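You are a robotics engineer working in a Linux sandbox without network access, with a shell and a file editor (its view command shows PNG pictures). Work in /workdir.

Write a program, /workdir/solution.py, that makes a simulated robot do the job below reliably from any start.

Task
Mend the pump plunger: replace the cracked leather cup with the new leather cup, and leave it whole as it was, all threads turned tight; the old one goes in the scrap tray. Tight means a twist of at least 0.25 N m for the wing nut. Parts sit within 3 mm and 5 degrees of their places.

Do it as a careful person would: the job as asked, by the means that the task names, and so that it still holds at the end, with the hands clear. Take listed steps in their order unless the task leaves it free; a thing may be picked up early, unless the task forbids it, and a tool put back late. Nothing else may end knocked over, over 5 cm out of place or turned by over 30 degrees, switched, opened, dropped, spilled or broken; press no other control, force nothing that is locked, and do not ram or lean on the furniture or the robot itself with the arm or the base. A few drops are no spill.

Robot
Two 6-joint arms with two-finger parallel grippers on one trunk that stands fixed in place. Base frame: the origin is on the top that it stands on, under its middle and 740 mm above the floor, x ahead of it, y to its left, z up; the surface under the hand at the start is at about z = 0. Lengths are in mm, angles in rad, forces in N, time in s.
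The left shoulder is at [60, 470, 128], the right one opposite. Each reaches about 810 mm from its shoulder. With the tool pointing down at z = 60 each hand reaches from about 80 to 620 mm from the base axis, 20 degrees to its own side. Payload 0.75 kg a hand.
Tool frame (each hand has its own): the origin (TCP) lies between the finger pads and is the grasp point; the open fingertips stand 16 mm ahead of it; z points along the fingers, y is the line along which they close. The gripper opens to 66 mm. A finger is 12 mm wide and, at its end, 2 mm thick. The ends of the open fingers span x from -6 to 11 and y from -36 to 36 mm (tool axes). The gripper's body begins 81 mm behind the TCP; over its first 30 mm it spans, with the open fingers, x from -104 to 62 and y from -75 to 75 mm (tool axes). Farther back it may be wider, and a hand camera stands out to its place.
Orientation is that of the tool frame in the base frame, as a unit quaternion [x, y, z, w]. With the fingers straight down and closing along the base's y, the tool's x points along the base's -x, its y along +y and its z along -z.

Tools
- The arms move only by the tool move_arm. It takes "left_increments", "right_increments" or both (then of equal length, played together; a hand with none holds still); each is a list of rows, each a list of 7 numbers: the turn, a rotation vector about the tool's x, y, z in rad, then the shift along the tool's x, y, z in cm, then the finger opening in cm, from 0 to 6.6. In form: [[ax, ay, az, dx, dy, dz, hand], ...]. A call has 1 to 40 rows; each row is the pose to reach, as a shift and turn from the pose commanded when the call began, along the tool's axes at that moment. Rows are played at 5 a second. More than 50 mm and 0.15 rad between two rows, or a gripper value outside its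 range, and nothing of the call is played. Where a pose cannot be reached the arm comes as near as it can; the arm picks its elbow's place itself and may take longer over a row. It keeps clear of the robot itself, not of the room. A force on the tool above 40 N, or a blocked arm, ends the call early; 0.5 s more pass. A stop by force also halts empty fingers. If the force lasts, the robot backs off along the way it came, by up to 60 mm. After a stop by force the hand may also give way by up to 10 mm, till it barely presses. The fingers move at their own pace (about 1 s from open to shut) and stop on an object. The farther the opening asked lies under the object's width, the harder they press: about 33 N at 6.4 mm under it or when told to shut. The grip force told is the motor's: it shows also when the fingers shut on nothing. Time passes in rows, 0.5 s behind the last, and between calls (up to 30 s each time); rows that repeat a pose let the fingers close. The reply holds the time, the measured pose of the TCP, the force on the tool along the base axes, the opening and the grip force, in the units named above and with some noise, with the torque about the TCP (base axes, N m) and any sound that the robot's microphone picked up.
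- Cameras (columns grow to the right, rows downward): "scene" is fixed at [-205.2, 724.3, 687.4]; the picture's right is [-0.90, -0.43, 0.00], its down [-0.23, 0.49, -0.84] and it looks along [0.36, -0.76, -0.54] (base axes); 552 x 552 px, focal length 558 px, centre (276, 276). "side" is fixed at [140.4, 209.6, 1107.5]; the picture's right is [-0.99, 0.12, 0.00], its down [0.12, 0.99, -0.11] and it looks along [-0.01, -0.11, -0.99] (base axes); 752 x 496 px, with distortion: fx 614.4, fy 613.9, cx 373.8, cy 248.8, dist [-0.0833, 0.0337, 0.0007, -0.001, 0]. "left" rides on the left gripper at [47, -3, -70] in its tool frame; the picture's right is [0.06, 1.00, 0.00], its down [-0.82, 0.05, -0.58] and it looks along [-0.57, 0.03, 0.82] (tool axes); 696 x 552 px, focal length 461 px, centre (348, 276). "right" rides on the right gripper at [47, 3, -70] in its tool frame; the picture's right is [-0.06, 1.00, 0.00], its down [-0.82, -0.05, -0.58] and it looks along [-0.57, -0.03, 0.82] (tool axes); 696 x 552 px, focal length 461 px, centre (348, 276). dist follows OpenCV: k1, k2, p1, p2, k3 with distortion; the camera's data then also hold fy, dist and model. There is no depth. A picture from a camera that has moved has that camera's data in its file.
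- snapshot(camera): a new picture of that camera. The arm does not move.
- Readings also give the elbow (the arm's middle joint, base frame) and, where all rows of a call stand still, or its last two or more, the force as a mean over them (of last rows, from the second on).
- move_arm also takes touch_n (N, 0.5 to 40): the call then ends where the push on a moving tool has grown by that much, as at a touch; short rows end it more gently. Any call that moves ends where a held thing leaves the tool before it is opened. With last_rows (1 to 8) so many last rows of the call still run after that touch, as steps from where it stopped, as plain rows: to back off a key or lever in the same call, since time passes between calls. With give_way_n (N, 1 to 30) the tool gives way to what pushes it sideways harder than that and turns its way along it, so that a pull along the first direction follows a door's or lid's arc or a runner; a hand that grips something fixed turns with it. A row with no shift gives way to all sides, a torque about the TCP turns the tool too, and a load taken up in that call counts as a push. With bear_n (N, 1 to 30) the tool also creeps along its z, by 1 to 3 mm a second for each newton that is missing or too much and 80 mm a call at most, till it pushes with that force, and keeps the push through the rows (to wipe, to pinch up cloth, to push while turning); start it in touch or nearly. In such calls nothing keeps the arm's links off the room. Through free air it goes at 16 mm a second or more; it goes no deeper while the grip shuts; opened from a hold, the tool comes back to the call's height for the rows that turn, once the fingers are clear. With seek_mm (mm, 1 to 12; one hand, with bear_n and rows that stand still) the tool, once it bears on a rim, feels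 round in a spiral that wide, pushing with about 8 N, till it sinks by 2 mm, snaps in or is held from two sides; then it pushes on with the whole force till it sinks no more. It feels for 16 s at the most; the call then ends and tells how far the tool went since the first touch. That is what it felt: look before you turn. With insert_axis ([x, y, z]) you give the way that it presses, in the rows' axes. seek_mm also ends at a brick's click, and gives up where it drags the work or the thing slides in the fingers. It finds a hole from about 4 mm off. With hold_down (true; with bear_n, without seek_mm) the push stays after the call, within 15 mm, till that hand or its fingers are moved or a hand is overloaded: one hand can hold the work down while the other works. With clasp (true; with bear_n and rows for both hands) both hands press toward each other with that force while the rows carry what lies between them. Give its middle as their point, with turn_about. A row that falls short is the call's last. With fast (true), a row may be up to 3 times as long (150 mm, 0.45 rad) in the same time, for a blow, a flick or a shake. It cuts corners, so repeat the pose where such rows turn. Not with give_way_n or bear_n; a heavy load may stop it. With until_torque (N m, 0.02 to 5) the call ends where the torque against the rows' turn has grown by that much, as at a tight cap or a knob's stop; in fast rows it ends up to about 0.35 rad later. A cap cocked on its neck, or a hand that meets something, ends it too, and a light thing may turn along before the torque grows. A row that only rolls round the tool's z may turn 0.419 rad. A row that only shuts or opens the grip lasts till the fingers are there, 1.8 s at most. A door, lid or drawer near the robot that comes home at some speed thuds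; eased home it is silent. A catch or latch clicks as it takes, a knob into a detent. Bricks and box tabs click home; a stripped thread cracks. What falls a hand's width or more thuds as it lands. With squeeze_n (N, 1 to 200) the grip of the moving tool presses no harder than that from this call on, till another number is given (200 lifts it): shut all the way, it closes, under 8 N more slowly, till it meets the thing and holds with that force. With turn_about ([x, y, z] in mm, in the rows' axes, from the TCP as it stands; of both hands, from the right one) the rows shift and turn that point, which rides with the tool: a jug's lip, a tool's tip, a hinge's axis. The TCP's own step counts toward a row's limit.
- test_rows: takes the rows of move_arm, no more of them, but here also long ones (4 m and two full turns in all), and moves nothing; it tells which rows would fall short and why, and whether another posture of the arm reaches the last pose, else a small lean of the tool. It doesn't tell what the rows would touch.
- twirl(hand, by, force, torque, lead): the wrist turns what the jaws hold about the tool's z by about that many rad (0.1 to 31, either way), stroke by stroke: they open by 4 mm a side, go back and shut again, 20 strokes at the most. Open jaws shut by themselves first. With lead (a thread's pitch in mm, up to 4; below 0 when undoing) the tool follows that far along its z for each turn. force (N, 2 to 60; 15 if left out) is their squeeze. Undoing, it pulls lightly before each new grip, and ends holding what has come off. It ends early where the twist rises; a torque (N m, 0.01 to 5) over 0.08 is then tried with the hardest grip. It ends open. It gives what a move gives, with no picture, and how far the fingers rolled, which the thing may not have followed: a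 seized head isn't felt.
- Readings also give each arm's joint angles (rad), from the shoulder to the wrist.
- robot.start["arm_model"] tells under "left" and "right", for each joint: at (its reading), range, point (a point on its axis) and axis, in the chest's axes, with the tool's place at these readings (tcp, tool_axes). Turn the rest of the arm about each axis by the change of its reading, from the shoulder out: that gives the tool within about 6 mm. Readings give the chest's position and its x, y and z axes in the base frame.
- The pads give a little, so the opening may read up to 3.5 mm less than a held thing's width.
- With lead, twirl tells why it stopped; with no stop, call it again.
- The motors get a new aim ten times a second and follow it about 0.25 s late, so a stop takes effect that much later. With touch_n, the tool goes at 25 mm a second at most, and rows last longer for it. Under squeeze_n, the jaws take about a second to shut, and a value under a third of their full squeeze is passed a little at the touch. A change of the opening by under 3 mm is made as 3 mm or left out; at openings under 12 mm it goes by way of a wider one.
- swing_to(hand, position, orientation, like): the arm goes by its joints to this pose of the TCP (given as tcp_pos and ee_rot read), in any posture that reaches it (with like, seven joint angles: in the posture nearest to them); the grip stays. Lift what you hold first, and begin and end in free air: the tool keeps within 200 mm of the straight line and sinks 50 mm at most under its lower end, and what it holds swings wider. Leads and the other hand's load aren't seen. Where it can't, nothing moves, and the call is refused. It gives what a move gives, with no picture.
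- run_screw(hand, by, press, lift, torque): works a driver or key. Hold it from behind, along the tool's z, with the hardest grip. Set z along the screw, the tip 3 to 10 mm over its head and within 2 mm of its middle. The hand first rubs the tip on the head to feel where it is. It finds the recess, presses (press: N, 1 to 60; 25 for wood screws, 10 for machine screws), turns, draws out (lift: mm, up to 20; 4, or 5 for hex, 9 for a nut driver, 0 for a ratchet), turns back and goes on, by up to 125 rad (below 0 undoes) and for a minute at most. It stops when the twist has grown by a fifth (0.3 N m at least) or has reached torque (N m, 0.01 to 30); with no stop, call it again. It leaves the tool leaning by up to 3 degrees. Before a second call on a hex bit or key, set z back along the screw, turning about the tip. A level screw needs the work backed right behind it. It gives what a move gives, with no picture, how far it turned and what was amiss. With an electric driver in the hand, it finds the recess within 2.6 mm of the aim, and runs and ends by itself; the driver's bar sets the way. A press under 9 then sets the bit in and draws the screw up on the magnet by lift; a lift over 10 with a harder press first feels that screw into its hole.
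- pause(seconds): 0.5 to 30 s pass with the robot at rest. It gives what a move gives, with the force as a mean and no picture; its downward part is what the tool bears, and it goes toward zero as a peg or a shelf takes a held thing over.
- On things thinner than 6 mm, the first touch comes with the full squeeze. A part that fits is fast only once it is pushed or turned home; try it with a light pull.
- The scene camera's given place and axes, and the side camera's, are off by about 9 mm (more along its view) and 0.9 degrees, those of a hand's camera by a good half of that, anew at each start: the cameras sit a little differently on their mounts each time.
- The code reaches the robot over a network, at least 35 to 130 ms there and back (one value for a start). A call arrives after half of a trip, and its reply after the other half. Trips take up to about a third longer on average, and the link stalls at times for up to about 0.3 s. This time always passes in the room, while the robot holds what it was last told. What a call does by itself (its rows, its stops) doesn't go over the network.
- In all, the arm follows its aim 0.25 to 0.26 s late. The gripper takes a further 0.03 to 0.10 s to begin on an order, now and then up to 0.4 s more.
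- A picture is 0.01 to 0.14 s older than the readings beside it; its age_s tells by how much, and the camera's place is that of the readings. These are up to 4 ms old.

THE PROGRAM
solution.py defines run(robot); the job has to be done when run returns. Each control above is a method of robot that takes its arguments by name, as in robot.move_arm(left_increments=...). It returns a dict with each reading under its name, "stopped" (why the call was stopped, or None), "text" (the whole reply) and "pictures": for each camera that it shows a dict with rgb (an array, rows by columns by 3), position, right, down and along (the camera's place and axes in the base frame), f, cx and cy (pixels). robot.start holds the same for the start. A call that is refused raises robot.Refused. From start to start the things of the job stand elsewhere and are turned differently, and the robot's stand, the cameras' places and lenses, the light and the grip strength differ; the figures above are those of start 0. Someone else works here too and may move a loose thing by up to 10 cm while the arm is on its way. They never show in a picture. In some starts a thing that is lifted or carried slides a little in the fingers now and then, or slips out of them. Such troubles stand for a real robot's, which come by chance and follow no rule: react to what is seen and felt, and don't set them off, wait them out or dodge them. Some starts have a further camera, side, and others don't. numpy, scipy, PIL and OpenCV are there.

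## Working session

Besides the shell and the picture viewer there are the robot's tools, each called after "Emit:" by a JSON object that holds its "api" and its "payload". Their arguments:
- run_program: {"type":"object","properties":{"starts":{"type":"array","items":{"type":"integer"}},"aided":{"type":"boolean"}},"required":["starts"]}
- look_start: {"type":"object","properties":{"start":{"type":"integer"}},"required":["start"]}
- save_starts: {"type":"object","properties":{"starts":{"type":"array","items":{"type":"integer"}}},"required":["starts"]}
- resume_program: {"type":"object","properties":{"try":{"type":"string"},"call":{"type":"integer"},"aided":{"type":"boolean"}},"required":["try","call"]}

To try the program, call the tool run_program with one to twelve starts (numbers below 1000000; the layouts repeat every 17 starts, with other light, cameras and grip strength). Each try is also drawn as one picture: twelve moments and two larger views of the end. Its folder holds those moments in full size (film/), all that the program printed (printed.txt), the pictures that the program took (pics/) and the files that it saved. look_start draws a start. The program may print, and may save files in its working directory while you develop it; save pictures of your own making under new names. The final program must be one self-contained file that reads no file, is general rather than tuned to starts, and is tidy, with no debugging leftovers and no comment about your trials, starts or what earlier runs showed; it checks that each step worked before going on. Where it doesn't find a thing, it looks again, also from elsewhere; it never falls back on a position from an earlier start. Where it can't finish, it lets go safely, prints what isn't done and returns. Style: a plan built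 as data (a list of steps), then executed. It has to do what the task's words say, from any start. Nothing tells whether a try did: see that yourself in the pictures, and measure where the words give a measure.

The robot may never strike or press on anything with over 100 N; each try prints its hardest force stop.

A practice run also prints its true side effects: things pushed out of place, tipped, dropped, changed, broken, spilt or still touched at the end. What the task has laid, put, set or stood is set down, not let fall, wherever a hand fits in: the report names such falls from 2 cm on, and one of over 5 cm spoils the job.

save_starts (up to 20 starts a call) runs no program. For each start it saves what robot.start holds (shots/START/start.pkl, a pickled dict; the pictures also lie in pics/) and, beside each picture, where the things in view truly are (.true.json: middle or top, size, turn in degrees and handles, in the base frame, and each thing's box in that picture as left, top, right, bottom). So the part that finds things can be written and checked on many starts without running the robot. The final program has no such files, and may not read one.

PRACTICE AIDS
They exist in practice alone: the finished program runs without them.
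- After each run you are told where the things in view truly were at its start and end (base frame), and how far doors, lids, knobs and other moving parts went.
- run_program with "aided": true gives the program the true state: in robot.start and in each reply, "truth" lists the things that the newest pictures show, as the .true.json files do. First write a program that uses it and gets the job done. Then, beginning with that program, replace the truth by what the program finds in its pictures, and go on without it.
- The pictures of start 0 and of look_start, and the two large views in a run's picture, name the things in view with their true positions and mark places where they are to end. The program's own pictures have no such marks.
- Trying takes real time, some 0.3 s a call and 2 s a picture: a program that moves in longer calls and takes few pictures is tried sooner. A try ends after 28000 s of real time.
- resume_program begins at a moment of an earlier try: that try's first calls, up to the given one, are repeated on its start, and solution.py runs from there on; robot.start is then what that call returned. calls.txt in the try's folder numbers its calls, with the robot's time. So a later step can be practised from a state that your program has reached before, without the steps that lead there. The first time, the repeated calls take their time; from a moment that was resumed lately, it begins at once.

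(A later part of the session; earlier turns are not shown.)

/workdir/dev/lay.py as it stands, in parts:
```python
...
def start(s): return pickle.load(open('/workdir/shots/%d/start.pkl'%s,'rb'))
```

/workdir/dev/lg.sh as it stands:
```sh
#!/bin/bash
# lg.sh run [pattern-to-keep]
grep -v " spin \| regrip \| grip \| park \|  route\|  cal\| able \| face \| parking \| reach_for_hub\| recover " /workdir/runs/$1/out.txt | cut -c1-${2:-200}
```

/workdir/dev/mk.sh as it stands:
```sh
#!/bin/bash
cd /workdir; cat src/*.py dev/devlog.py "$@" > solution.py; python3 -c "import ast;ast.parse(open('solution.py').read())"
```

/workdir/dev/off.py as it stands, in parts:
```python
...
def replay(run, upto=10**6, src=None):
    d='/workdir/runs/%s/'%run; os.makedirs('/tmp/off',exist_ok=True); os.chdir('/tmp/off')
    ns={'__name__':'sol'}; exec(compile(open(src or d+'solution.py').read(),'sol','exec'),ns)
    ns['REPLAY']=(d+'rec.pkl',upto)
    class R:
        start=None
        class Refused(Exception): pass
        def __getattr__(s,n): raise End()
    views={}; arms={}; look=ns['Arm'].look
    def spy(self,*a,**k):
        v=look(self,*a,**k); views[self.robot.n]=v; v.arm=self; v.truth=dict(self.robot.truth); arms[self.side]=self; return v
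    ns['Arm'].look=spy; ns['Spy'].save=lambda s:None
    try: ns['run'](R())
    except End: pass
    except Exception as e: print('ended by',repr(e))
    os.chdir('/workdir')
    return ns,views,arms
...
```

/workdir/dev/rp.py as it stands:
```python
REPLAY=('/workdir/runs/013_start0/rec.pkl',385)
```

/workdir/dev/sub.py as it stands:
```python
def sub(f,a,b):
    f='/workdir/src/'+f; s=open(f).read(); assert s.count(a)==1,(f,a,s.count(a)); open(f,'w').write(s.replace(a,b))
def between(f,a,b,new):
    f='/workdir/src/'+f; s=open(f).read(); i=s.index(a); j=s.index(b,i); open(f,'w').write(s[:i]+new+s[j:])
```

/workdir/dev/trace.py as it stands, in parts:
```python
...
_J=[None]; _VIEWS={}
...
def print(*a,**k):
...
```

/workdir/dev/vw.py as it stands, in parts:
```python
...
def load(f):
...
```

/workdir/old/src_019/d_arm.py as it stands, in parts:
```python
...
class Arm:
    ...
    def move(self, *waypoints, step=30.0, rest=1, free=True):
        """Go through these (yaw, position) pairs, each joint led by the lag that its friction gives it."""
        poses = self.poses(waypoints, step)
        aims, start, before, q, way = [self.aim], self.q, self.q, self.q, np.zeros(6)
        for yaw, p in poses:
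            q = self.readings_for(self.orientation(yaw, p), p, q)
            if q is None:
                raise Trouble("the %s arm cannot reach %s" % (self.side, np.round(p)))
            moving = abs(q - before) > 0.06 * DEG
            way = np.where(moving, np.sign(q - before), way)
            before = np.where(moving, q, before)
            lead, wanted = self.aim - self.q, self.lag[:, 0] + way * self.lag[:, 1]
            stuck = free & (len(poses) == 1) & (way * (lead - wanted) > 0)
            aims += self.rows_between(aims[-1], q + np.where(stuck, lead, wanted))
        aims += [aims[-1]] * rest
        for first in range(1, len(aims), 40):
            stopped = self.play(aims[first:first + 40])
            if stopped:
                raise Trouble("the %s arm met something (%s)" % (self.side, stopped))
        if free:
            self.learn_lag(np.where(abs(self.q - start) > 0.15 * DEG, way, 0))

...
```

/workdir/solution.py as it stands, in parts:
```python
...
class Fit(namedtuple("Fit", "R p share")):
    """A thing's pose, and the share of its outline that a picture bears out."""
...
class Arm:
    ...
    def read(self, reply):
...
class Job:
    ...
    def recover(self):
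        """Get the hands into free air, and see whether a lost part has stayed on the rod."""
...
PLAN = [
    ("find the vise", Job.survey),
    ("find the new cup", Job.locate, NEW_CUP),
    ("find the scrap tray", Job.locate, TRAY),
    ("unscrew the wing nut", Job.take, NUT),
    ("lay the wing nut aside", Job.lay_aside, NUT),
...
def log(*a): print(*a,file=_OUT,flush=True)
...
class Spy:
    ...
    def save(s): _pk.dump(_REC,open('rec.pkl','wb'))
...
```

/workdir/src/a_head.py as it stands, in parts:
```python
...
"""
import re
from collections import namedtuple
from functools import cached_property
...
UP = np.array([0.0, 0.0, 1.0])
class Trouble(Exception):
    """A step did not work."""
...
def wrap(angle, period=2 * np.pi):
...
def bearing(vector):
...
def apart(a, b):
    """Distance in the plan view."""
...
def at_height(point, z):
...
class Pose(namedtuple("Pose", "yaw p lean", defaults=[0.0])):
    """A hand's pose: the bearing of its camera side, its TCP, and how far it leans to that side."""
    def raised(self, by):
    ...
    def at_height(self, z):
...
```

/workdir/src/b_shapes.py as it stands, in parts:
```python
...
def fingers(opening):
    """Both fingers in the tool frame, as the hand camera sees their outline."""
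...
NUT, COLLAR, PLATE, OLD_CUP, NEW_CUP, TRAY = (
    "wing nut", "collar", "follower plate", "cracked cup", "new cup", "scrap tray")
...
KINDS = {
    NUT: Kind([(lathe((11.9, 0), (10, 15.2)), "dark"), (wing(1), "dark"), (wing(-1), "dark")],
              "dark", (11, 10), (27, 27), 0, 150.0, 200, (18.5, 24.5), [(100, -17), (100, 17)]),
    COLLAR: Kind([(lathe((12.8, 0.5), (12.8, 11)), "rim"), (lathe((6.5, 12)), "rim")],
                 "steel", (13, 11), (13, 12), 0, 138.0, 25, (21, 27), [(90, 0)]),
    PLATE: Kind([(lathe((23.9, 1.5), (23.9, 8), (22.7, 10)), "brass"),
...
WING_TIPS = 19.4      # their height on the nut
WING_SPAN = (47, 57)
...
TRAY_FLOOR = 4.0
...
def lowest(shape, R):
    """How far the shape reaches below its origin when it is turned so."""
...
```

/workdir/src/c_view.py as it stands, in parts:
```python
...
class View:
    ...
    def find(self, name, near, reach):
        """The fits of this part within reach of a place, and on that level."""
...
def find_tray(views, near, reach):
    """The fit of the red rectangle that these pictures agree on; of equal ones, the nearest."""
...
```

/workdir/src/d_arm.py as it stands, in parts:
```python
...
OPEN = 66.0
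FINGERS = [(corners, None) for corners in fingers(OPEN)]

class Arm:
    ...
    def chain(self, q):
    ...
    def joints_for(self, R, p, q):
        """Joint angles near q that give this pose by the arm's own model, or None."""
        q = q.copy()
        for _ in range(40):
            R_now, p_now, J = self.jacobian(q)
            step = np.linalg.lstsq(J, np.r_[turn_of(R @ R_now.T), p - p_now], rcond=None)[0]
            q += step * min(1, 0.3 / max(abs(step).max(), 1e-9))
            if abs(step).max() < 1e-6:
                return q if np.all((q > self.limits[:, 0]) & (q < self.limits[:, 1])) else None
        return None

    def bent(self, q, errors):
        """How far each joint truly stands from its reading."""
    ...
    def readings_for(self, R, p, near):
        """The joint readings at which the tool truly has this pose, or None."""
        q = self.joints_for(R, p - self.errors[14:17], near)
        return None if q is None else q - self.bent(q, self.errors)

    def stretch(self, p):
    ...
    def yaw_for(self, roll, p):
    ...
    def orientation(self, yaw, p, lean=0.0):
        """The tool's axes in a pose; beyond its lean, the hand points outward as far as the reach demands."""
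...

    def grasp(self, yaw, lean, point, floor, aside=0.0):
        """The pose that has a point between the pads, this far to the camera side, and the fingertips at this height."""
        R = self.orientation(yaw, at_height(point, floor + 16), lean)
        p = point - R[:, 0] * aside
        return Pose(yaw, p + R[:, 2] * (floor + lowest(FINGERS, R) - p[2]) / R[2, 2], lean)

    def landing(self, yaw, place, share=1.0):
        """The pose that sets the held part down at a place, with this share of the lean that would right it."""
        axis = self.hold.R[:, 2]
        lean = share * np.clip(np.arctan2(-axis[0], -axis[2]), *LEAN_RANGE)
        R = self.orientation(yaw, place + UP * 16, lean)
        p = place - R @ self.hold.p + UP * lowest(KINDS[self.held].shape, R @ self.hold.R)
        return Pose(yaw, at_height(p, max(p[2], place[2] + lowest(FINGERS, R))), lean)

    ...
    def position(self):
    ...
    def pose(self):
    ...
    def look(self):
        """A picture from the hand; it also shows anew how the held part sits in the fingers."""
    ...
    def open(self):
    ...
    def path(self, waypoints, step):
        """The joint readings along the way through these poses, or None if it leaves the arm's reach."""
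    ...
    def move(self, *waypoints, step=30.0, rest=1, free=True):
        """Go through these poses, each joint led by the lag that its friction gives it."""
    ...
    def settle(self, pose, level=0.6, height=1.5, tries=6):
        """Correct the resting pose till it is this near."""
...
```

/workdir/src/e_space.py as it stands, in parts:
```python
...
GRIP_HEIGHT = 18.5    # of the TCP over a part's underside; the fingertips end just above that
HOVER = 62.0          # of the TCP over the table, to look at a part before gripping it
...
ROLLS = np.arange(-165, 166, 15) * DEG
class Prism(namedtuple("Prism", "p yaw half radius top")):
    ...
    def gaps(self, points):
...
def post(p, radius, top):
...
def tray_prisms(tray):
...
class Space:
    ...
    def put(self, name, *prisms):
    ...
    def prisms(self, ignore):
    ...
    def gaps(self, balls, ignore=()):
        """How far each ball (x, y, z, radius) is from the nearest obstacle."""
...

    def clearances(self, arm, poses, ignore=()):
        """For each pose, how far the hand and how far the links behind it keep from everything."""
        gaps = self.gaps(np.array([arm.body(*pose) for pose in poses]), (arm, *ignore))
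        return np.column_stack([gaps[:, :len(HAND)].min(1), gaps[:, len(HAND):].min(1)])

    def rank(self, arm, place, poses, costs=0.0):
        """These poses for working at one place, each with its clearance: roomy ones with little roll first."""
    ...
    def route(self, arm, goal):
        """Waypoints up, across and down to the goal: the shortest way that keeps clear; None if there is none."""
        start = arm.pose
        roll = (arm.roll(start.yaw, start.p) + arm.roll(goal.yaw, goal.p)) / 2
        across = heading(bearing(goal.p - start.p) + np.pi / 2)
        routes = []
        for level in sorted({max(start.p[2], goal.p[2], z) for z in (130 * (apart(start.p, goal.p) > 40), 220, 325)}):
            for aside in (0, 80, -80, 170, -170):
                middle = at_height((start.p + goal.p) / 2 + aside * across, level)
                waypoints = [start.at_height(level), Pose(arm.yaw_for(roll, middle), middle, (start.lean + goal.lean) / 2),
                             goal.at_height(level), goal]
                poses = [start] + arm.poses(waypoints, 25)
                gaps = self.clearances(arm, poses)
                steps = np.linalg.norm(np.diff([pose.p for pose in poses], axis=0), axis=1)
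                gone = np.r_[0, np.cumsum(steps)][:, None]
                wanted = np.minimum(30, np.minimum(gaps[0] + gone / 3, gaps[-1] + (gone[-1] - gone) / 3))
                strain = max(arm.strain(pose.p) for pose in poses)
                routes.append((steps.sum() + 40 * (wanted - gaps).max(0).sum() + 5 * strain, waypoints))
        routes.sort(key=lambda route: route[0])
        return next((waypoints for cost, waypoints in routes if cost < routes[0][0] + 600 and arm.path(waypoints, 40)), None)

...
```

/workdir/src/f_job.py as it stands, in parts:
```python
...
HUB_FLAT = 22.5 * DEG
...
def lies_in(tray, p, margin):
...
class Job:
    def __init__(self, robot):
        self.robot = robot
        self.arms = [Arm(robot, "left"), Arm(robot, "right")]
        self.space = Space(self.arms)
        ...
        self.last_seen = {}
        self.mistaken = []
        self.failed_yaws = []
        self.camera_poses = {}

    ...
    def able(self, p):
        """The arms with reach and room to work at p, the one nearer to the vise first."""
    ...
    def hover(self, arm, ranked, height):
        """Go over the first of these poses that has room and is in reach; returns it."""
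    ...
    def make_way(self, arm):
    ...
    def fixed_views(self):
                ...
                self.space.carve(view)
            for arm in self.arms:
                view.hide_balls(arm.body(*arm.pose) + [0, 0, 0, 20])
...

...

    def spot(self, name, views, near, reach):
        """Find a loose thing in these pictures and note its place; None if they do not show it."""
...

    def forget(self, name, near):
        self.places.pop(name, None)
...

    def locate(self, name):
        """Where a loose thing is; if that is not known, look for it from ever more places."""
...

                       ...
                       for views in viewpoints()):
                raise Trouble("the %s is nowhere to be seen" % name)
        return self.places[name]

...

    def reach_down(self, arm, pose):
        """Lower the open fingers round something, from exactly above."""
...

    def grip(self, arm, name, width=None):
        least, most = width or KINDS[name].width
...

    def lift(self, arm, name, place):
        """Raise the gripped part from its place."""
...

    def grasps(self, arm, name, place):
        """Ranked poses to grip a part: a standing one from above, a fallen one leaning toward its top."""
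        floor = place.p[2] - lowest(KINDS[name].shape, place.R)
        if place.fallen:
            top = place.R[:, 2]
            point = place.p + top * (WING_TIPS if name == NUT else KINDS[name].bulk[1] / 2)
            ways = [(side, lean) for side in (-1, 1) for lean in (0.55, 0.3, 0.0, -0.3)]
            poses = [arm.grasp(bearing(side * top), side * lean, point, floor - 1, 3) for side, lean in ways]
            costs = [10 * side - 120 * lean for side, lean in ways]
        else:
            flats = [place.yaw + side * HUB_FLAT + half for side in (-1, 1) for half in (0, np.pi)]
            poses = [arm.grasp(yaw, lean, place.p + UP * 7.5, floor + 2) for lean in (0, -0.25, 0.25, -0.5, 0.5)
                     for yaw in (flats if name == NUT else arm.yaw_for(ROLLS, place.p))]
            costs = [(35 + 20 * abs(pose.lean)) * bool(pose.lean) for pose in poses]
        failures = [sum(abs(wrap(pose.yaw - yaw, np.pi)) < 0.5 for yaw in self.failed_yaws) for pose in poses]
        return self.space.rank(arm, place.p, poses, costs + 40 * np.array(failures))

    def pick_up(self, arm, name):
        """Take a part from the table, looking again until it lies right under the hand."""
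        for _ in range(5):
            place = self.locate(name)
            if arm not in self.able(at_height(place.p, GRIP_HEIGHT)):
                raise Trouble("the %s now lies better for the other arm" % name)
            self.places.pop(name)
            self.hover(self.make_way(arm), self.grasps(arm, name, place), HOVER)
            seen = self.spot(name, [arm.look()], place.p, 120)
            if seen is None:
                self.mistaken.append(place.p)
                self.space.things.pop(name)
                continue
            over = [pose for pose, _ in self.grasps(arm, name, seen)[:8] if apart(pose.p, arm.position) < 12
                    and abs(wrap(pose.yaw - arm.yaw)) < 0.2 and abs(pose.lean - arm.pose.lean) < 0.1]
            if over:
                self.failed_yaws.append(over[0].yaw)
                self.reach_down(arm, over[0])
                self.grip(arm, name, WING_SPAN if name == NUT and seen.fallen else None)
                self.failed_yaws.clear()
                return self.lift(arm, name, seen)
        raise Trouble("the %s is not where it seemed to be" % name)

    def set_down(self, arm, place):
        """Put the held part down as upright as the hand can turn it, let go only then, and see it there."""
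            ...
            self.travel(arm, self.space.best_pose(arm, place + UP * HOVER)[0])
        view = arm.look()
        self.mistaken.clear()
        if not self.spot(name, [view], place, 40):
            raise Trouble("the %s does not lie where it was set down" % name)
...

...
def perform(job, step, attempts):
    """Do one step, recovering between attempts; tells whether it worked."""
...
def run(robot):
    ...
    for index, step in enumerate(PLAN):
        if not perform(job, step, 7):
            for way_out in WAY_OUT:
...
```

```bash
cd /workdir && cp -r src old/src_024 && python3 - <<'E'
import sys; sys.path.insert(0,'dev')
from sub import *
sub('a_head.py','import re\n','')
sub('b_shapes.py','[(100, -17), (100, 17)]),','[(100, -17), (100, 17), (125, 0)]),')
sub('d_arm.py','FINGERS = [(corners, None) for corners in fingers(OPEN)]','FINGERTIPS = [(np.array([(x, y, 16.0) for x in (-6, 9) for y in (-35, 35)]), None)]')
sub('d_arm.py','''                return q if np.all((q > self.limits[:, 0]) & (q < self.limits[:, 1])) else None
''','''                return q
''')
sub('d_arm.py','''        return None if q is None else q - self.bent(q, self.errors)
''','''        if q is None:
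            return None
        q = q - self.bent(q, self.errors)
        slack = [np.minimum(angles - self.limits[:, 0], self.limits[:, 1] - angles) for angles in (q, self.q)]
        return q if np.all(slack[0] > np.minimum(0.04, slack[1] - 0.005)) else None
''')
between('d_arm.py','    def grasp(self','    def landing(','''    def grasp(self, yaw, lean, point, floor):
        """The pose that has a point between the pads and the fingertips at this height."""
        R = self.orientation(yaw, at_height(point, floor + 16), lean)
        return Pose(yaw, point + R[:, 2] * (floor + lowest(FINGERTIPS, R) - point[2]) / R[2, 2], lean)

''')
sub('d_arm.py','lowest(FINGERS, R))), lean)','lowest(FINGERTIPS, R))), lean)')
sub('d_arm.py','''        if any(float(length) > 2 for length in re.findall(r"short by ([\\d.]+) mm", reply["text"])):
''','''        if "out of reach" in reply["text"]:
''')
sub('e_space.py','''                waypoints = [start.at_height(level), Pose(arm.yaw_for(roll, middle), middle, (start.lean + goal.lean) / 2),
                             goal.at_height(level), goal]
''','''                first, last = (Pose(yaw, at_height(p, level), lean * (level < p[2] + 50)) for yaw, p, lean in (start, goal))
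                waypoints = [first, Pose(arm.yaw_for(roll, middle), middle, (first.lean + last.lean) / 2), last, goal]
''')
sub('e_space.py','''    def clearances(self''','''    def occupied(self, p):
        """Whether the vise or the robot stands on this place."""
        return any(prism.gaps(at_height(p, 0)) < 0 for name, prisms in self.things.items()
                   if name == "vise" or name.endswith(("mast", "base")) for prism in prisms[:1])

    def clearances(self''')
between('f_job.py','    def spot(self','    def forget(','''    def level(self, p):
        return TRAY_FLOOR * (TRAY in self.places and lies_in(self.places[TRAY], p, 0))

    def plausible(self, name, p):
        """Whether a part can lie here: nothing else does, and it has not twice been sought here in vain."""
        taken = any(apart(p, fit.p) < 20 for other, fit in self.places.items() if other not in (name, TRAY))
        return not taken and not self.space.occupied(p) and sum(apart(p, q) < 20 for q in self.doubts) < 2

    def spot(self, name, views, near, reach):
        """Find a loose thing where most of these pictures agree, and note its place; None if they do not show it."""
        if name == TRAY:
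            finds = [[fit for fit in [find_tray(views, near, reach)] if fit.share > 0.3]]
        else:
            finds = [[fit for fit in view.find(name, at_height(near, self.level(near)), reach)
                      if self.plausible(name, fit.p)] for view in views]
        if not any(finds):
            return None
        fit = self.places[name] = max(chain(*finds), key=lambda fit: 2 * fit.share + sum(
            any(apart(fit.p, other.p) < 20 for other in fits) for fits in finds) / 2)
        self.last_seen.setdefault(name, fit.p)
        self.space.put(name, *tray_prisms(fit) if name == TRAY else [post(fit.p, *KINDS[name].bulk)])
        return fit

''')
sub('f_job.py','''                raise Trouble("the %s is nowhere to be seen" % name)
''','''                self.doubts.clear()
                raise Trouble("the %s is nowhere to be seen" % name)
''')
sub('f_job.py','        self.mistaken = []\n','        self.doubts = []\n')
between('f_job.py','    def reach_down(','    def grip(','''    def reach_down(self, arm, pose, touching=False):
        """Lower the open fingers round something from exactly above, perhaps till they touch the table."""
        arm.move(pose.raised(28))
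        arm.settle(pose.raised(28), height=3)
        arm.move(pose, step=8, free=False)
        if arm.position[2] > pose.p[2] + 6:
            raise Trouble("the fingers came down on something")
        if not touching:
            arm.settle(pose, level=0.8, tries=4)

''')
between('f_job.py','    def grasps(','    def set_down(','''    def grasps(self, arm, name, place):
        """Ranked poses to grip a part: a standing one from above, a fallen one leaning toward its top."""
        if place.fallen:
            top, floor = place.R[:, 2], self.level(place.p)
            point = at_height(place.p + top * (WING_TIPS if name == NUT else KINDS[name].bulk[1] / 2), floor + 7.5)
            ways = [(side, lean) for side in (-1, 1) for lean in (0.6, 0.3, 0.0, -0.3)]
            poses = [arm.grasp(bearing(side * top), side * lean, point, floor - 1) for side, lean in ways]
            costs = [10 * side - 120 * lean for side, lean in ways]
        else:
            flats = [place.yaw + side * HUB_FLAT + half for side in (-1, 1) for half in (0, np.pi)]
            poses = [arm.grasp(yaw, lean, place.p + UP * 7.5, place.p[2] + 2.5) for lean in (0, -0.25, 0.25, -0.5, 0.5)
                     for yaw in (flats if name == NUT else arm.yaw_for(ROLLS, place.p))]
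            costs = [(35 + 20 * abs(pose.lean)) * bool(pose.lean) for pose in poses]
        failures = [sum(abs(wrap(pose.yaw - yaw, np.pi)) < 0.5 for yaw in self.failed_yaws) for pose in poses]
        return self.space.rank(arm, place.p, poses, costs + 40 * np.array(failures))

    def pick_up(self, arm, name):
        """Take a part from the table, looking again until it lies right under the hand."""
        for _ in range(6):
            place = self.locate(name)
            if arm not in self.able(at_height(place.p, GRIP_HEIGHT)):
                raise Trouble("the %s now lies better for the other arm" % name)
            self.places.pop(name)
            self.doubts.append(place.p)
            self.hover(self.make_way(arm), self.grasps(arm, name, place), HOVER)
            doubts, self.doubts = self.doubts, []
            seen = self.spot(name, [arm.look()], place.p, 120)
            if seen is None:
                self.doubts = doubts
                self.space.things.pop(name)
                continue
            over = [pose for pose, _ in self.grasps(arm, name, seen)[:8] if apart(pose.p, arm.position) < 12
                    and abs(wrap(pose.yaw - arm.yaw)) < 0.2 and abs(pose.lean - arm.pose.lean) < 0.1]
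            if over:
                self.failed_yaws.append(over[0].yaw)
                self.reach_down(arm, over[0], touching=seen.fallen)
                self.grip(arm, name, WING_SPAN if name == NUT and seen.fallen else None)
                self.failed_yaws.clear()
                return self.lift(arm, name, seen)
        raise Trouble("the %s is not where it seemed to be" % name)

''')
sub('f_job.py','''        view = arm.look()
        self.mistaken.clear()
''','''        view = arm.look()
''')
sub('f_job.py','''        self.mistaken.clear()
        for arm in self.arms:''','''        for arm in self.arms:''')
sub('f_job.py','perform(job, step, 7)','perform(job, step, 10)')
E
grep -n "mistaken\|FINGERS\b" src/*.py; grep -n "no proper hold" -B12 runs/024_start14/out.txt | grep -v "park\|able" | cut -c1-200
```

```text
173-#179   cal right n 9 pts 127/127 med 0.34 moved [0.02 0.04 0.15]  [ 0.44 -0.4   0.31 -0.32 -1.07 -0.51]
174-#177-179 shows_on_rod [R, follower plate] -> True rod+[ -2.3 -10.1 210.7] roll 0.00 F[3. 9. 2.] Mz 0.03 op 65.7 
175-=== #179 fit the collar t=294.1
181-#179   route right via [132. -76. 220.] to [ 81. -98.  62.] roll 0.00 lean 0.00 gaps 16..15..15 stretch 0.65
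182-#180 hover Pose([ 81.1 -98.5  18.5] yaw -93 lean 0.00) rank 0 gap 15
183-#181-181 spot [collar, [view], [ 81.11 -98.46  -0.49], 120] -> Fit([ 75.4 -98.3  -0.5] yaw -0 tilt 0.0 sh 0.95)   TRUE [62.0, -95.0] z0.0 yaw 62.0 tilt 0
184-#181-187 reach_down [R, Pose([ 75.4 -98.3  18.5] yaw -92 lean 0.00)] -> None [ 75.6 -98.8  18. ] roll -0.00 F[ 0. -0. -1.] Mz 0.04 op 65.7 
185:#187-188 grip [R, collar, None] TROUBLE no proper hold on the collar
186:PRINT Trying to fit the collar: no proper hold on the collar.
```

```bash
cd /workdir && grep -n "collar" runs/024_start14/out.txt | cut -c1-220; sed -n '185,200p' runs/024_start14/out.txt | cut -c1-200; python3 - <<'E'
import pickle,numpy as np
rec=pickle.load(open('runs/024_start14/rec.pkl','rb'))
for i in range(182,192):
    n,kw,r=rec[i]
    if n=='move_arm': print(i,n,r['stopped'],r['right_tcp_pos'],r['right_opening'],r['right_grasp_force'],r['right_ft_force'],r['clock'])
E
python3 dev/pm.py 024_start14 2 0.9 181-200
```

```text
89:=== #80 lay the collar aside t=148.6
95:#88-89 grip [R, collar] -> None rod+[ -0.3   0.4 157.8] roll 0.01 F[ 1.  6. -1.] Mz -0.01 op 23.2 
96:#89-90 lift [R, collar, Fit([185.8 -42.6 138. ] yaw 0 tilt 0.0 sh 0.00)] -> None rod+[ -0.3   1.5 209.7] roll 0.01 F[-2. -7. -4.] Mz 0.00 op 23.2 Fit([ 0.2 -0.  19.8] yaw 0 tilt 179.8 sh 1.00)
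101:#97-97 spot [collar, [view], [  80. -100.    0.], 40] -> Fit([ 81.1 -98.5  -0.5] yaw 0 tilt 0.0 sh 0.95)   TRUE [78.0, -97.0] z0.0 yaw 64.0 tilt 0
175:=== #179 fit the collar t=294.1
183:#181-181 spot [collar, [view], [ 81.11 -98.46  -0.49], 120] -> Fit([ 75.4 -98.3  -0.5] yaw -0 tilt 0.0 sh 0.95)   TRUE [62.0, -95.0] z0.0 yaw 62.0 tilt 0
185:#187-188 grip [R, collar, None] TROUBLE no proper hold on the collar
186:PRINT Trying to fit the collar: no proper hold on the collar.
195:#192-192 spot [collar, [view], [ 75.4  -98.33  -0.52], 120] -> None   TRUE [11.0, -86.0] z0.0 yaw 56.0 tilt 0
203:#202-202 spot [collar, [view, view, view, view], [  80. -100.    0.], 250] -> Fit([ 12.4 -87.6  -0.4] yaw 0 tilt 0.0 sh 0.82)   TRUE [11.0, -86.0] z0.0 yaw 56.0 tilt 0
208:#205-205 spot [collar, [view], [ 12.39 -87.58  -0.36], 120] -> Fit([ 15.2 -88.5  -1. ] yaw 0 tilt 0.0 sh 0.85)   TRUE [11.0, -86.0] z0.0 yaw 56.0 tilt 0
210:#212-213 grip [R, collar, None] -> None [ 16.1 -88.6  16.1] roll -2.62 F[-0. -1.  5.] Mz -0.03 op 23.2 
211:#213-214 lift [R, collar, Fit([ 15.2 -88.5  -1. ] yaw 0 tilt 0.0 sh 0.85)] -> None [ 16.2 -90.1  59.1] roll -2.62 F[-0.  1. -4.] Mz -0.02 op 23.2 Fit([ 0.8 -0.  17.1] yaw 0 tilt 179.7 sh 1.00)
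219:#229-231 shows_on_rod [R, collar] -> True rod+[ -3.1 -10.8 212.2] roll 0.00 F[3. 9. 2.] Mz 0.03 op 65.4 
#187-188 grip [R, collar, None] TROUBLE no proper hold on the collar
PRINT Trying to fit the collar: no proper hold on the collar.
#188-190 recover [] -> None  
#190-190 able [[185.76 -42.56 185.  ]] -> [R]  
#190-190 able [[ 75.4  -98.33  18.5 ]] -> [R]  
#190-190 park [L] -> None [300.6 469.8 325.1] roll 0.00 F[-0.  1.  0.] Mz -0.01 op 66.1 
#190-190 able [[ 75.4  -98.33  18.5 ]] -> [R]  
#190-190 park [L] -> None [300.6 469.8 325.1] roll 0.00 F[-0.  1.  0.] Mz -0.01 op 66.1 
#190   route right via [  31. -165.   63.] to [ 75. -98.  62.] roll -2.09 lean 0.00 gaps 15..15..20 stretch 0.65
#191 hover Pose([ 75.4 -98.3  18.5] yaw -212 lean 0.00) rank 0 gap 13
#192-192 spot [collar, [view], [ 75.4  -98.33  -0.52], 120] -> None   TRUE [11.0, -86.0] z0.0 yaw 56.0 tilt 0
#192-192 park [L] -> None [300.6 469.8 325.1] roll 0.00 F[-0.  1.  0.] Mz -0.01 op 66.1 
#192   route right via [  88. -130.  325.] to [ 100. -160.  325.] roll -2.50 lean 0.00 gaps 20..20..90 stretch 0.83
#194   route right via [  98. -159.  328.] to [ 100. -160.  325.] roll -1.25 lean 0.00 gaps 87..79..79 stretch 0.83
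#196   route right via [  99. -161.  326.] to [ 100. -160.  325.] roll 0.00 lean 0.00 gaps 79..72..72 stretch 0.83
#198   route right via [  99. -159.  325.] to [ 100. -160.  325.] roll 1.25 lean 0.00 gaps 69..48..65 stretch 0.83
182 move_arm None [77.3, -100.8, 45.2] 65.7 0.1 [-0.3, 0.8, 3.0] 298.8
183 move_arm None [73.5, -100.7, 45.1] 65.7 0.0 [1.5, 0.9, -1.6] 299.6
184 move_arm None [73.9, -100.0, 47.7] 65.7 0.1 [0.2, 4.0, -0.9] 300.4
185 move_arm None [74.7, -100.4, 47.6] 65.7 0.2 [0.0, -1.7, 1.2] 301.2
186 move_arm None [76.5, -100.9, 17.5] 65.7 0.0 [0.2, 1.1, 2.7] 302.8
187 move_arm None [75.1, -101.0, 17.4] 65.7 0.0 [0.5, -0.3, -0.7] 303.6
188 move_arm None [75.0, -100.8, 17.7] 0.0 20.1 [0.7, -1.1, -2.1] 305.2
189 move_arm None [75.1, -100.5, 17.9] 66.1 0.1 [0.2, -0.4, -1.3] 306.8
190 move_arm None [76.0, -101.3, 62.9] 66.1 0.0 [0.1, 1.2, -4.7] 308.2
191 move_arm None [75.8, -102.8, 58.9] 66.1 0.0 [0.0, -2.2, 0.7] 313.2
```

View /workdir/v/m.png

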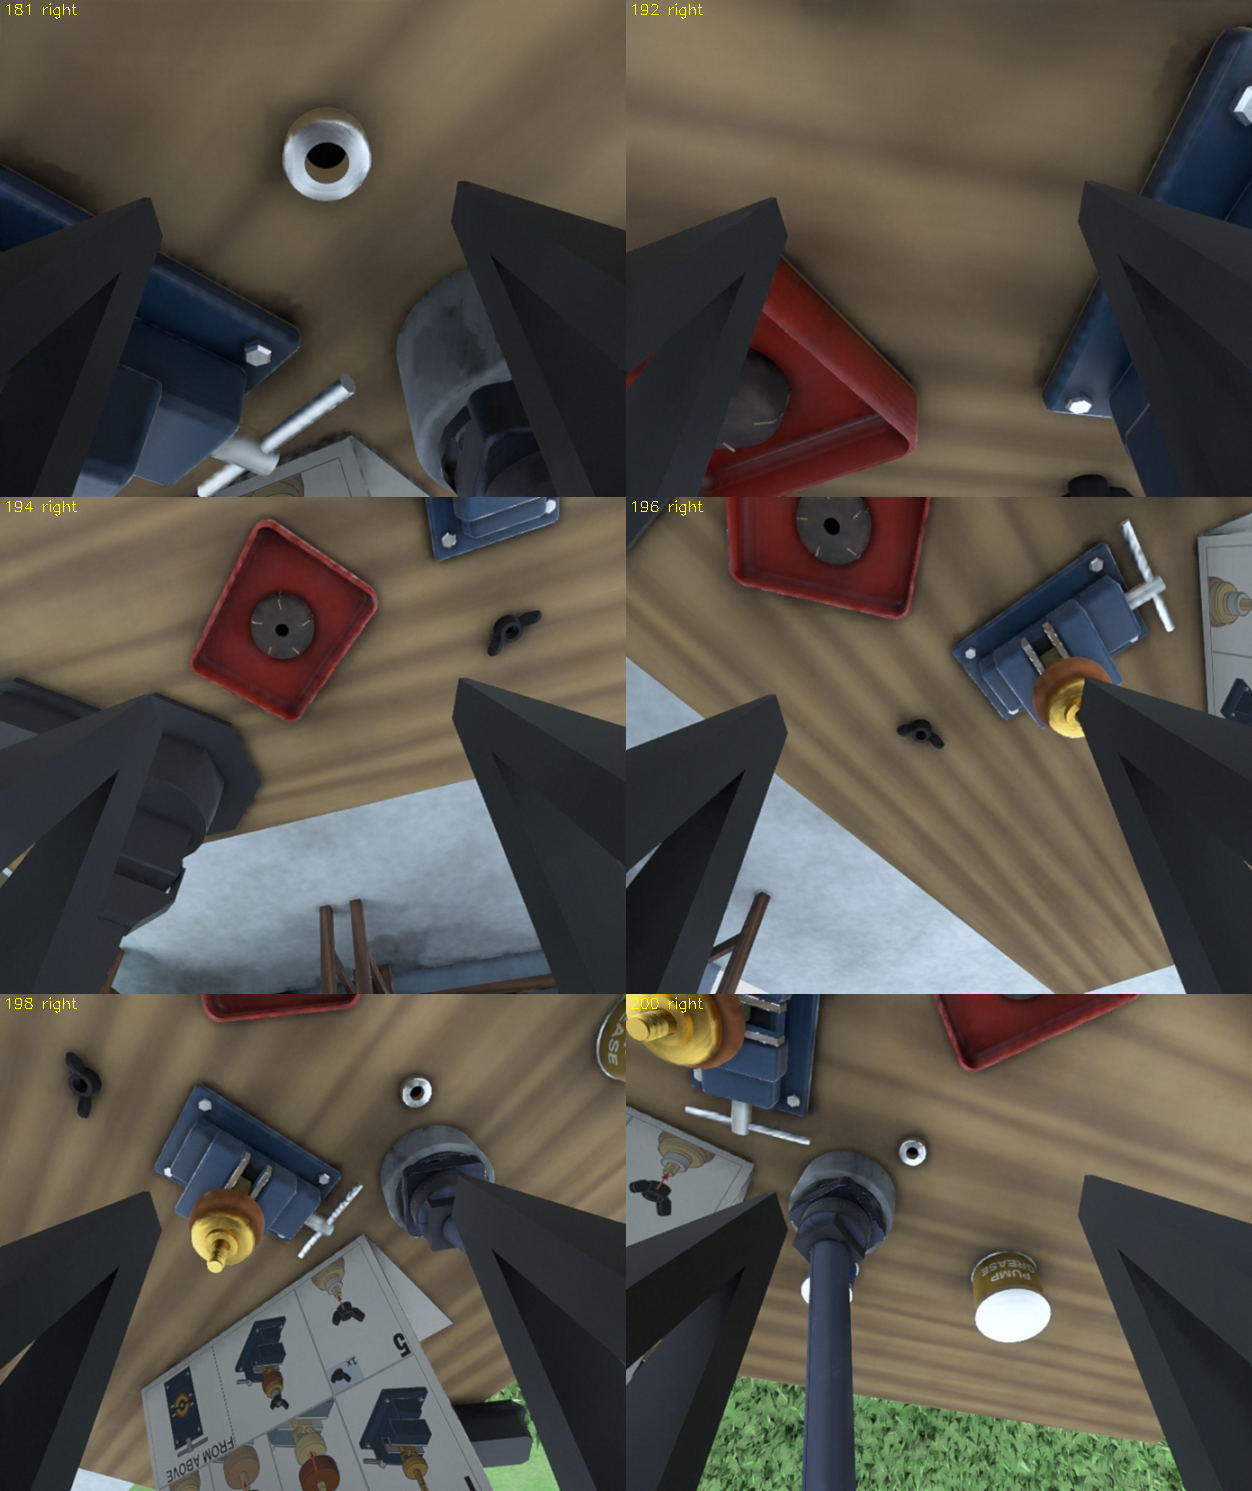

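```bash
cd /workdir && echo "REPLAY=('/workdir/runs/024_start2/rec.pkl',296)" > dev/rp.py && dev/mk.sh dev/trace.py dev/rp.py && python3 - <<'E'
import sys; sys.path.insert(0,'dev')
from off import *
ns,views,arms=replay('024_start2',306,src='/workdir/solution.py')
E
tail -12 /tmp/off/out.txt | cut -c1-200
```

```text
Trying to fit the new cup: the fingers came down on something.
ended by AssertionError(('replay differs', 174, 'snapshot', 'move_arm'))
  File "sol", line 1744, in perform
  File "sol", line 1633, in perform
  File "sol", line 1500, in fit
  File "sol", line 1378, in fetch
  File "sol", line 1362, in take
  File "sol", line 1312, in pick_up
  File "/workdir/dev/off.py", line 14, in spy
    v=look(self,*a,**k); views[self.robot.n]=v; v.arm=self; v.truth=dict(self.robot.truth); arms[self.side]=self; return v
  File "sol", line 669, in look
  File "sol", line 1676, in f
AssertionError: ('replay differs', 174, 'snapshot', 'move_arm')
```

```bash
cd /workdir && cat > dev/hot.py <<'E'
# practice only: replay an earlier try with its own code, then go on with this code. HOT=(run, call) is appended.
def run(robot):
    d='/workdir/runs/%s/'%HOT[0]; here=_os.getcwd(); _os.makedirs('/tmp/hot',exist_ok=True); _os.chdir('/tmp/hot')
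    ns={'__name__':'old'}; exec(compile(open(d+'solution.py').read(),'old','exec'),ns)
    ns['REPLAY']=(d+'rec.pkl',HOT[1]); ns['Spy'].save=lambda s:None; ns['_print']=lambda *a,**k:None
    class End(BaseException): pass
    class R:
        start=None
        class Refused(Exception): pass
        def __getattr__(s,n): raise End()
    send=ns['Arm'].send; saved={}; step=[None]; perf=ns['perform']
    def send2(self,*a,**k):
        try: r=send(self,*a,**k)
        except Exception: saved[self.side]=(self.aim.copy(),self.grip,self.held); raise
        saved[self.side]=(self.aim.copy(),self.grip,self.held); return r
    def perf2(job,s,n): step[0]=s[0]; return perf(job,s,n)
    ns['Arm'].send=send2; ns['perform']=perf2
    try: ns['run'](R())
    except End: pass
    _os.chdir(here)
    job=ns['_J'][0]; old=job.robot; spy=Spy(robot); spy.start=old.start; spy.n=HOT[1]; spy.truth=old.truth; _REC[:]=ns['_REC']
    fresh=Job(spy)
    for o,f in [(job,fresh),(job.space,fresh.space),*zip(job.arms,fresh.arms)]:
        o.__class__=f.__class__
        for k,v in f.__dict__.items(): o.__dict__.setdefault(k,v)
        if hasattr(o,'robot'): o.robot=spy
    for a in job.arms:
        if a.side in saved: a.aim,a.grip=saved[a.side][:2]
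        if a.hold is not None: a.hold=Fit(*a.hold)
    job.places={k:Fit(*v) for k,v in job.places.items()}; job.vise=Fit(*job.vise); _J[0]=job
    k=[s[0] for s in PLAN].index(step[0]); log('HOT at',step[0])
    try:
        job.recover()
        for s in PLAN[k:k+(HOT[2] if len(HOT)>2 else 99)]:
            if not perform(job,s,HOT[3] if len(HOT)>3 else 10): log('FAILED'); break
    except Exception:
        import traceback; log(traceback.format_exc()); raise
    finally: spy.save()
E
echo "HOT=('024_start2',296,1,4)" > dev/rp.py && dev/mk.sh dev/trace.py dev/hot.py dev/rp.py
```

```text
(no output)
```

Emit:
{"api": "resume_program", "payload": {"try": "024_start2", "call": 296, "aided": true}}

```text
start 2: the program ran to its end; ended at 583 s after 43 calls; force stops 0; side effects: none; picture: runs/025_start2/film.png
truly, at the start (base frame, mm): new leather cup middle [105.0, 339.0, 9.0], turned -173.0 degrees; follower plate middle [160.0, 100.0, 130.0], turned 90.0 degrees; spacer collar middle [160.0, 100.0, 144.0], turned 90.0 degrees; wing nut middle [160.0, 100.0, 163.0], turned 90.0 degrees; cracked leather cup middle [160.0, 100.0, 113.0], turned 90.0 degrees; scrap top [206.0, -122.0, 4.0], turned 53.0 degrees
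truly, at the end (base frame, mm): new leather cup middle [160.0, 99.0, 113.0], turned 76.0 degrees; follower plate middle [160.0, 99.0, 130.0], turned 86.0 degrees; spacer collar middle [160.0, 99.0, 144.0], turned 83.0 degrees; wing nut middle [160.0, 100.0, 172.0], turned -142.0 degrees; cracked leather cup middle [209.0, -126.0, 13.0], turned 97.0 degrees; scrap top [206.0, -122.0, 4.0], turned 53.0 degrees; scrap tray middle [206.0, -122.0, 14.0], turned 53.0 degrees; pipe paste tin middle [-96.0, -11.0, 25.0], turned 114.0 degrees; pump grease tin middle [-60.0, -200.0, 35.0], turned 110.0 degrees; leaflet middle [-248.0, 172.0, 133.0], turned 125.0 degrees
```

```bash
cd /workdir && dev/lg.sh 025_start2 210; python3 dev/pm.py 025_start2 4 0.6 307-340
```

```text
HOT at start the wing nut on its thread
=== #296 start the wing nut on its thread t=481.5
#296-306 scan [[156.77 223.79   0.  ]] -> [view, view, view, view]  
#306-306 spot [wing nut, [view, view, view, view], [156.77 223.79   0.  ], 250] -> Fit([174.1 244.9  17. ] yaw 130 tilt 124.1 sh 0.75)   TRUE [184.0, 257.0] z-8.0 yaw 130.0 tilt 125
#308 hover Pose([190.5 259.   15.6] yaw -139 lean -0.60) rank 0 gap 70
#309-309 spot [wing nut, [view], [174.1  244.91  17.04], 120] -> Fit([176.  245.3  17.1] yaw 130 tilt 124.3 sh 0.72)   TRUE [184.0, 257.0] z-8.0 yaw 130.0 tilt 125
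#309-311 reach_down [L, Pose([192.6 259.1  15.6] yaw -140 lean -0.60)] -> None [193.  258.2  16.2] roll 1.70 F[ 1. -1.  3.] Mz -0.08 op 66.1 
#312-313 lift [L, wing nut, Fit([176.  245.3  17.1] yaw 130 tilt 124.3 sh 0.72)] -> None [193.7 258.9  62. ] roll 1.70 F[-1.  0. -6.] Mz 0.08 op 53.6 Fit([18.3  0.  11.1] yaw 90 tilt 90.3 sh 1.00)
#314 hover Pose([158.3 226.   29. ] yaw 68 lean 0.82) rank 0 gap 42
#315-315 sight_hold [view] -> None [157.3 226.1  61.7] roll -0.78 F[ 0. -2.  1.] Mz 0.05 op 53.6 Fit([18.2  0.1 12. ] yaw 90 tilt 94.8 sh 0.75) TRUE [156.0, 225.0] z32.0 yaw -22.0 tilt 39
#321-321 spot [wing nut, [view], [160. 230.   0.], 40] -> Fit([161.4 235.3  -0. ] yaw 156 tilt 0.0 sh 0.94)   TRUE [162.0, 240.0] z0.0 yaw -23.0 tilt 0
#313-321 set_down [L, [160. 230.   0.]] -> view [160.6 231.3  61.3] roll 0.52 F[1. 0. 2.] Mz -0.05 op 65.5 
#322 hover Pose([161.4 235.3  18.5] yaw 134 lean 0.00) rank 0 gap 32
#323-323 spot [wing nut, [view], [161.36 235.27  -0.  ], 120] -> Fit([161.1 235.1   0.1] yaw 156 tilt 0.0 sh 0.73)   TRUE [162.0, 240.0] z0.0 yaw -23.0 tilt 0
#323-326 reach_down [L, Pose([161.1 235.1  18.6] yaw 134 lean 0.00)] -> None [161.7 234.7  18.4] roll 0.35 F[ 1. -2.  3.] Mz 0.04 op 65.5 
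#327-328 lift [L, wing nut, Fit([161.1 235.1   0.1] yaw 156 tilt 0.0 sh 0.73)] -> None [163.2 235.6  61.7] roll 0.35 F[ 0. -1. -5.] Mz -0.04 op 21.2 Fit([ 1.  -0.  17.5] yaw -22 tilt 179.9 sh 1.00)
#330-330 sight_hold [view] -> None rod+[ 24.4   6.3 210.4] roll 1.50 F[ 1. -0.  2.] Mz -0.01 op 21.2 Fit([ 1.4  0.1 16.6] yaw -22 tilt 179.2 sh 0.88) TRUE [183.0, 106.0] z193.0 yaw 38.0 tilt 0
#328-334 put_on_stud [L, 1.57, 3.50] -> None rod+[  1.2   0.2 177.9] roll 1.57 F[-1.  2. 15.] Mz -0.01 op 21.2 
#335-337 thread_holds [L] -> True rod+[ -1.2  -0.4 177.1] roll -1.57 F[-2.  1. 14.] Mz 0.05 op 21.2 
```

View /workdir/v/m.png

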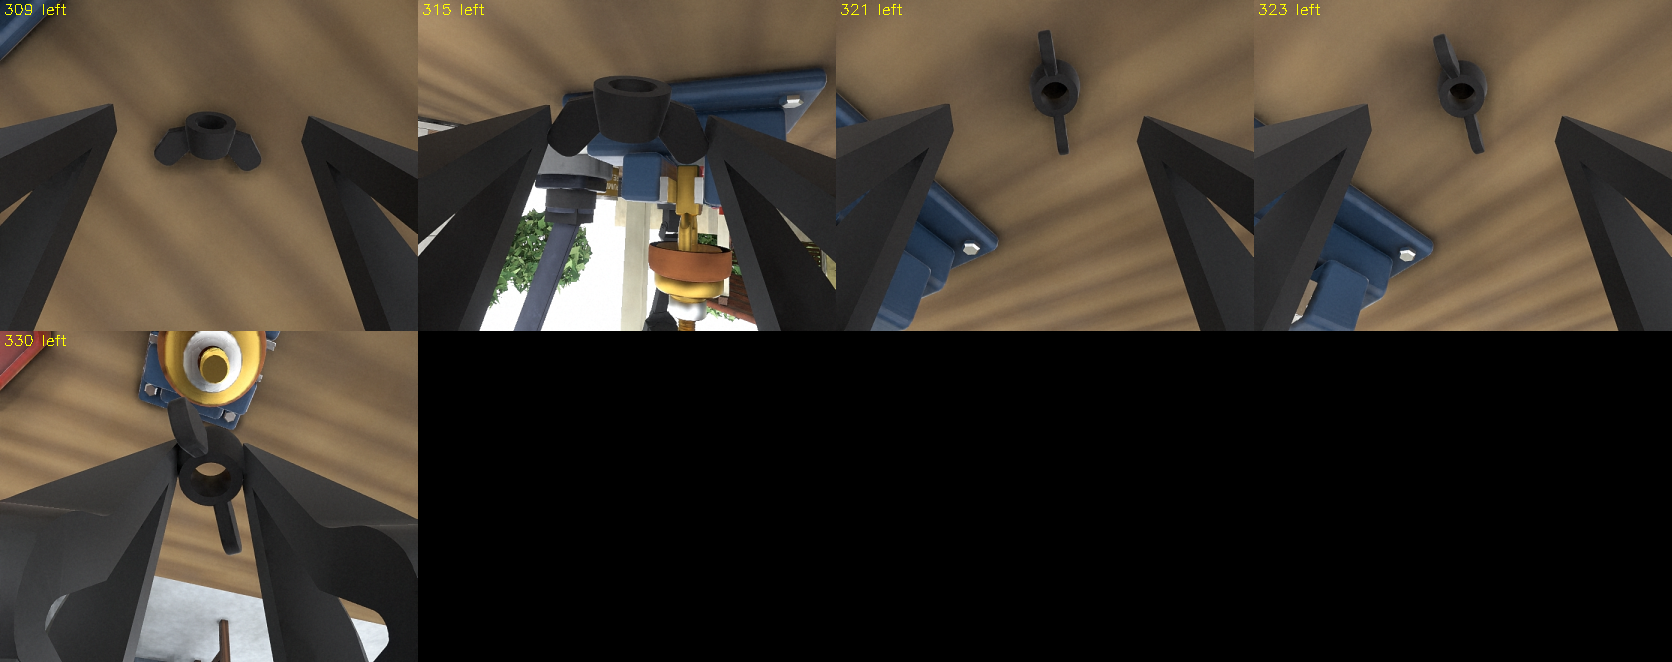

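```bash
cd /workdir && dev/mk.sh dev/trace.py dev/drop.py
```

```text
(no output)
```

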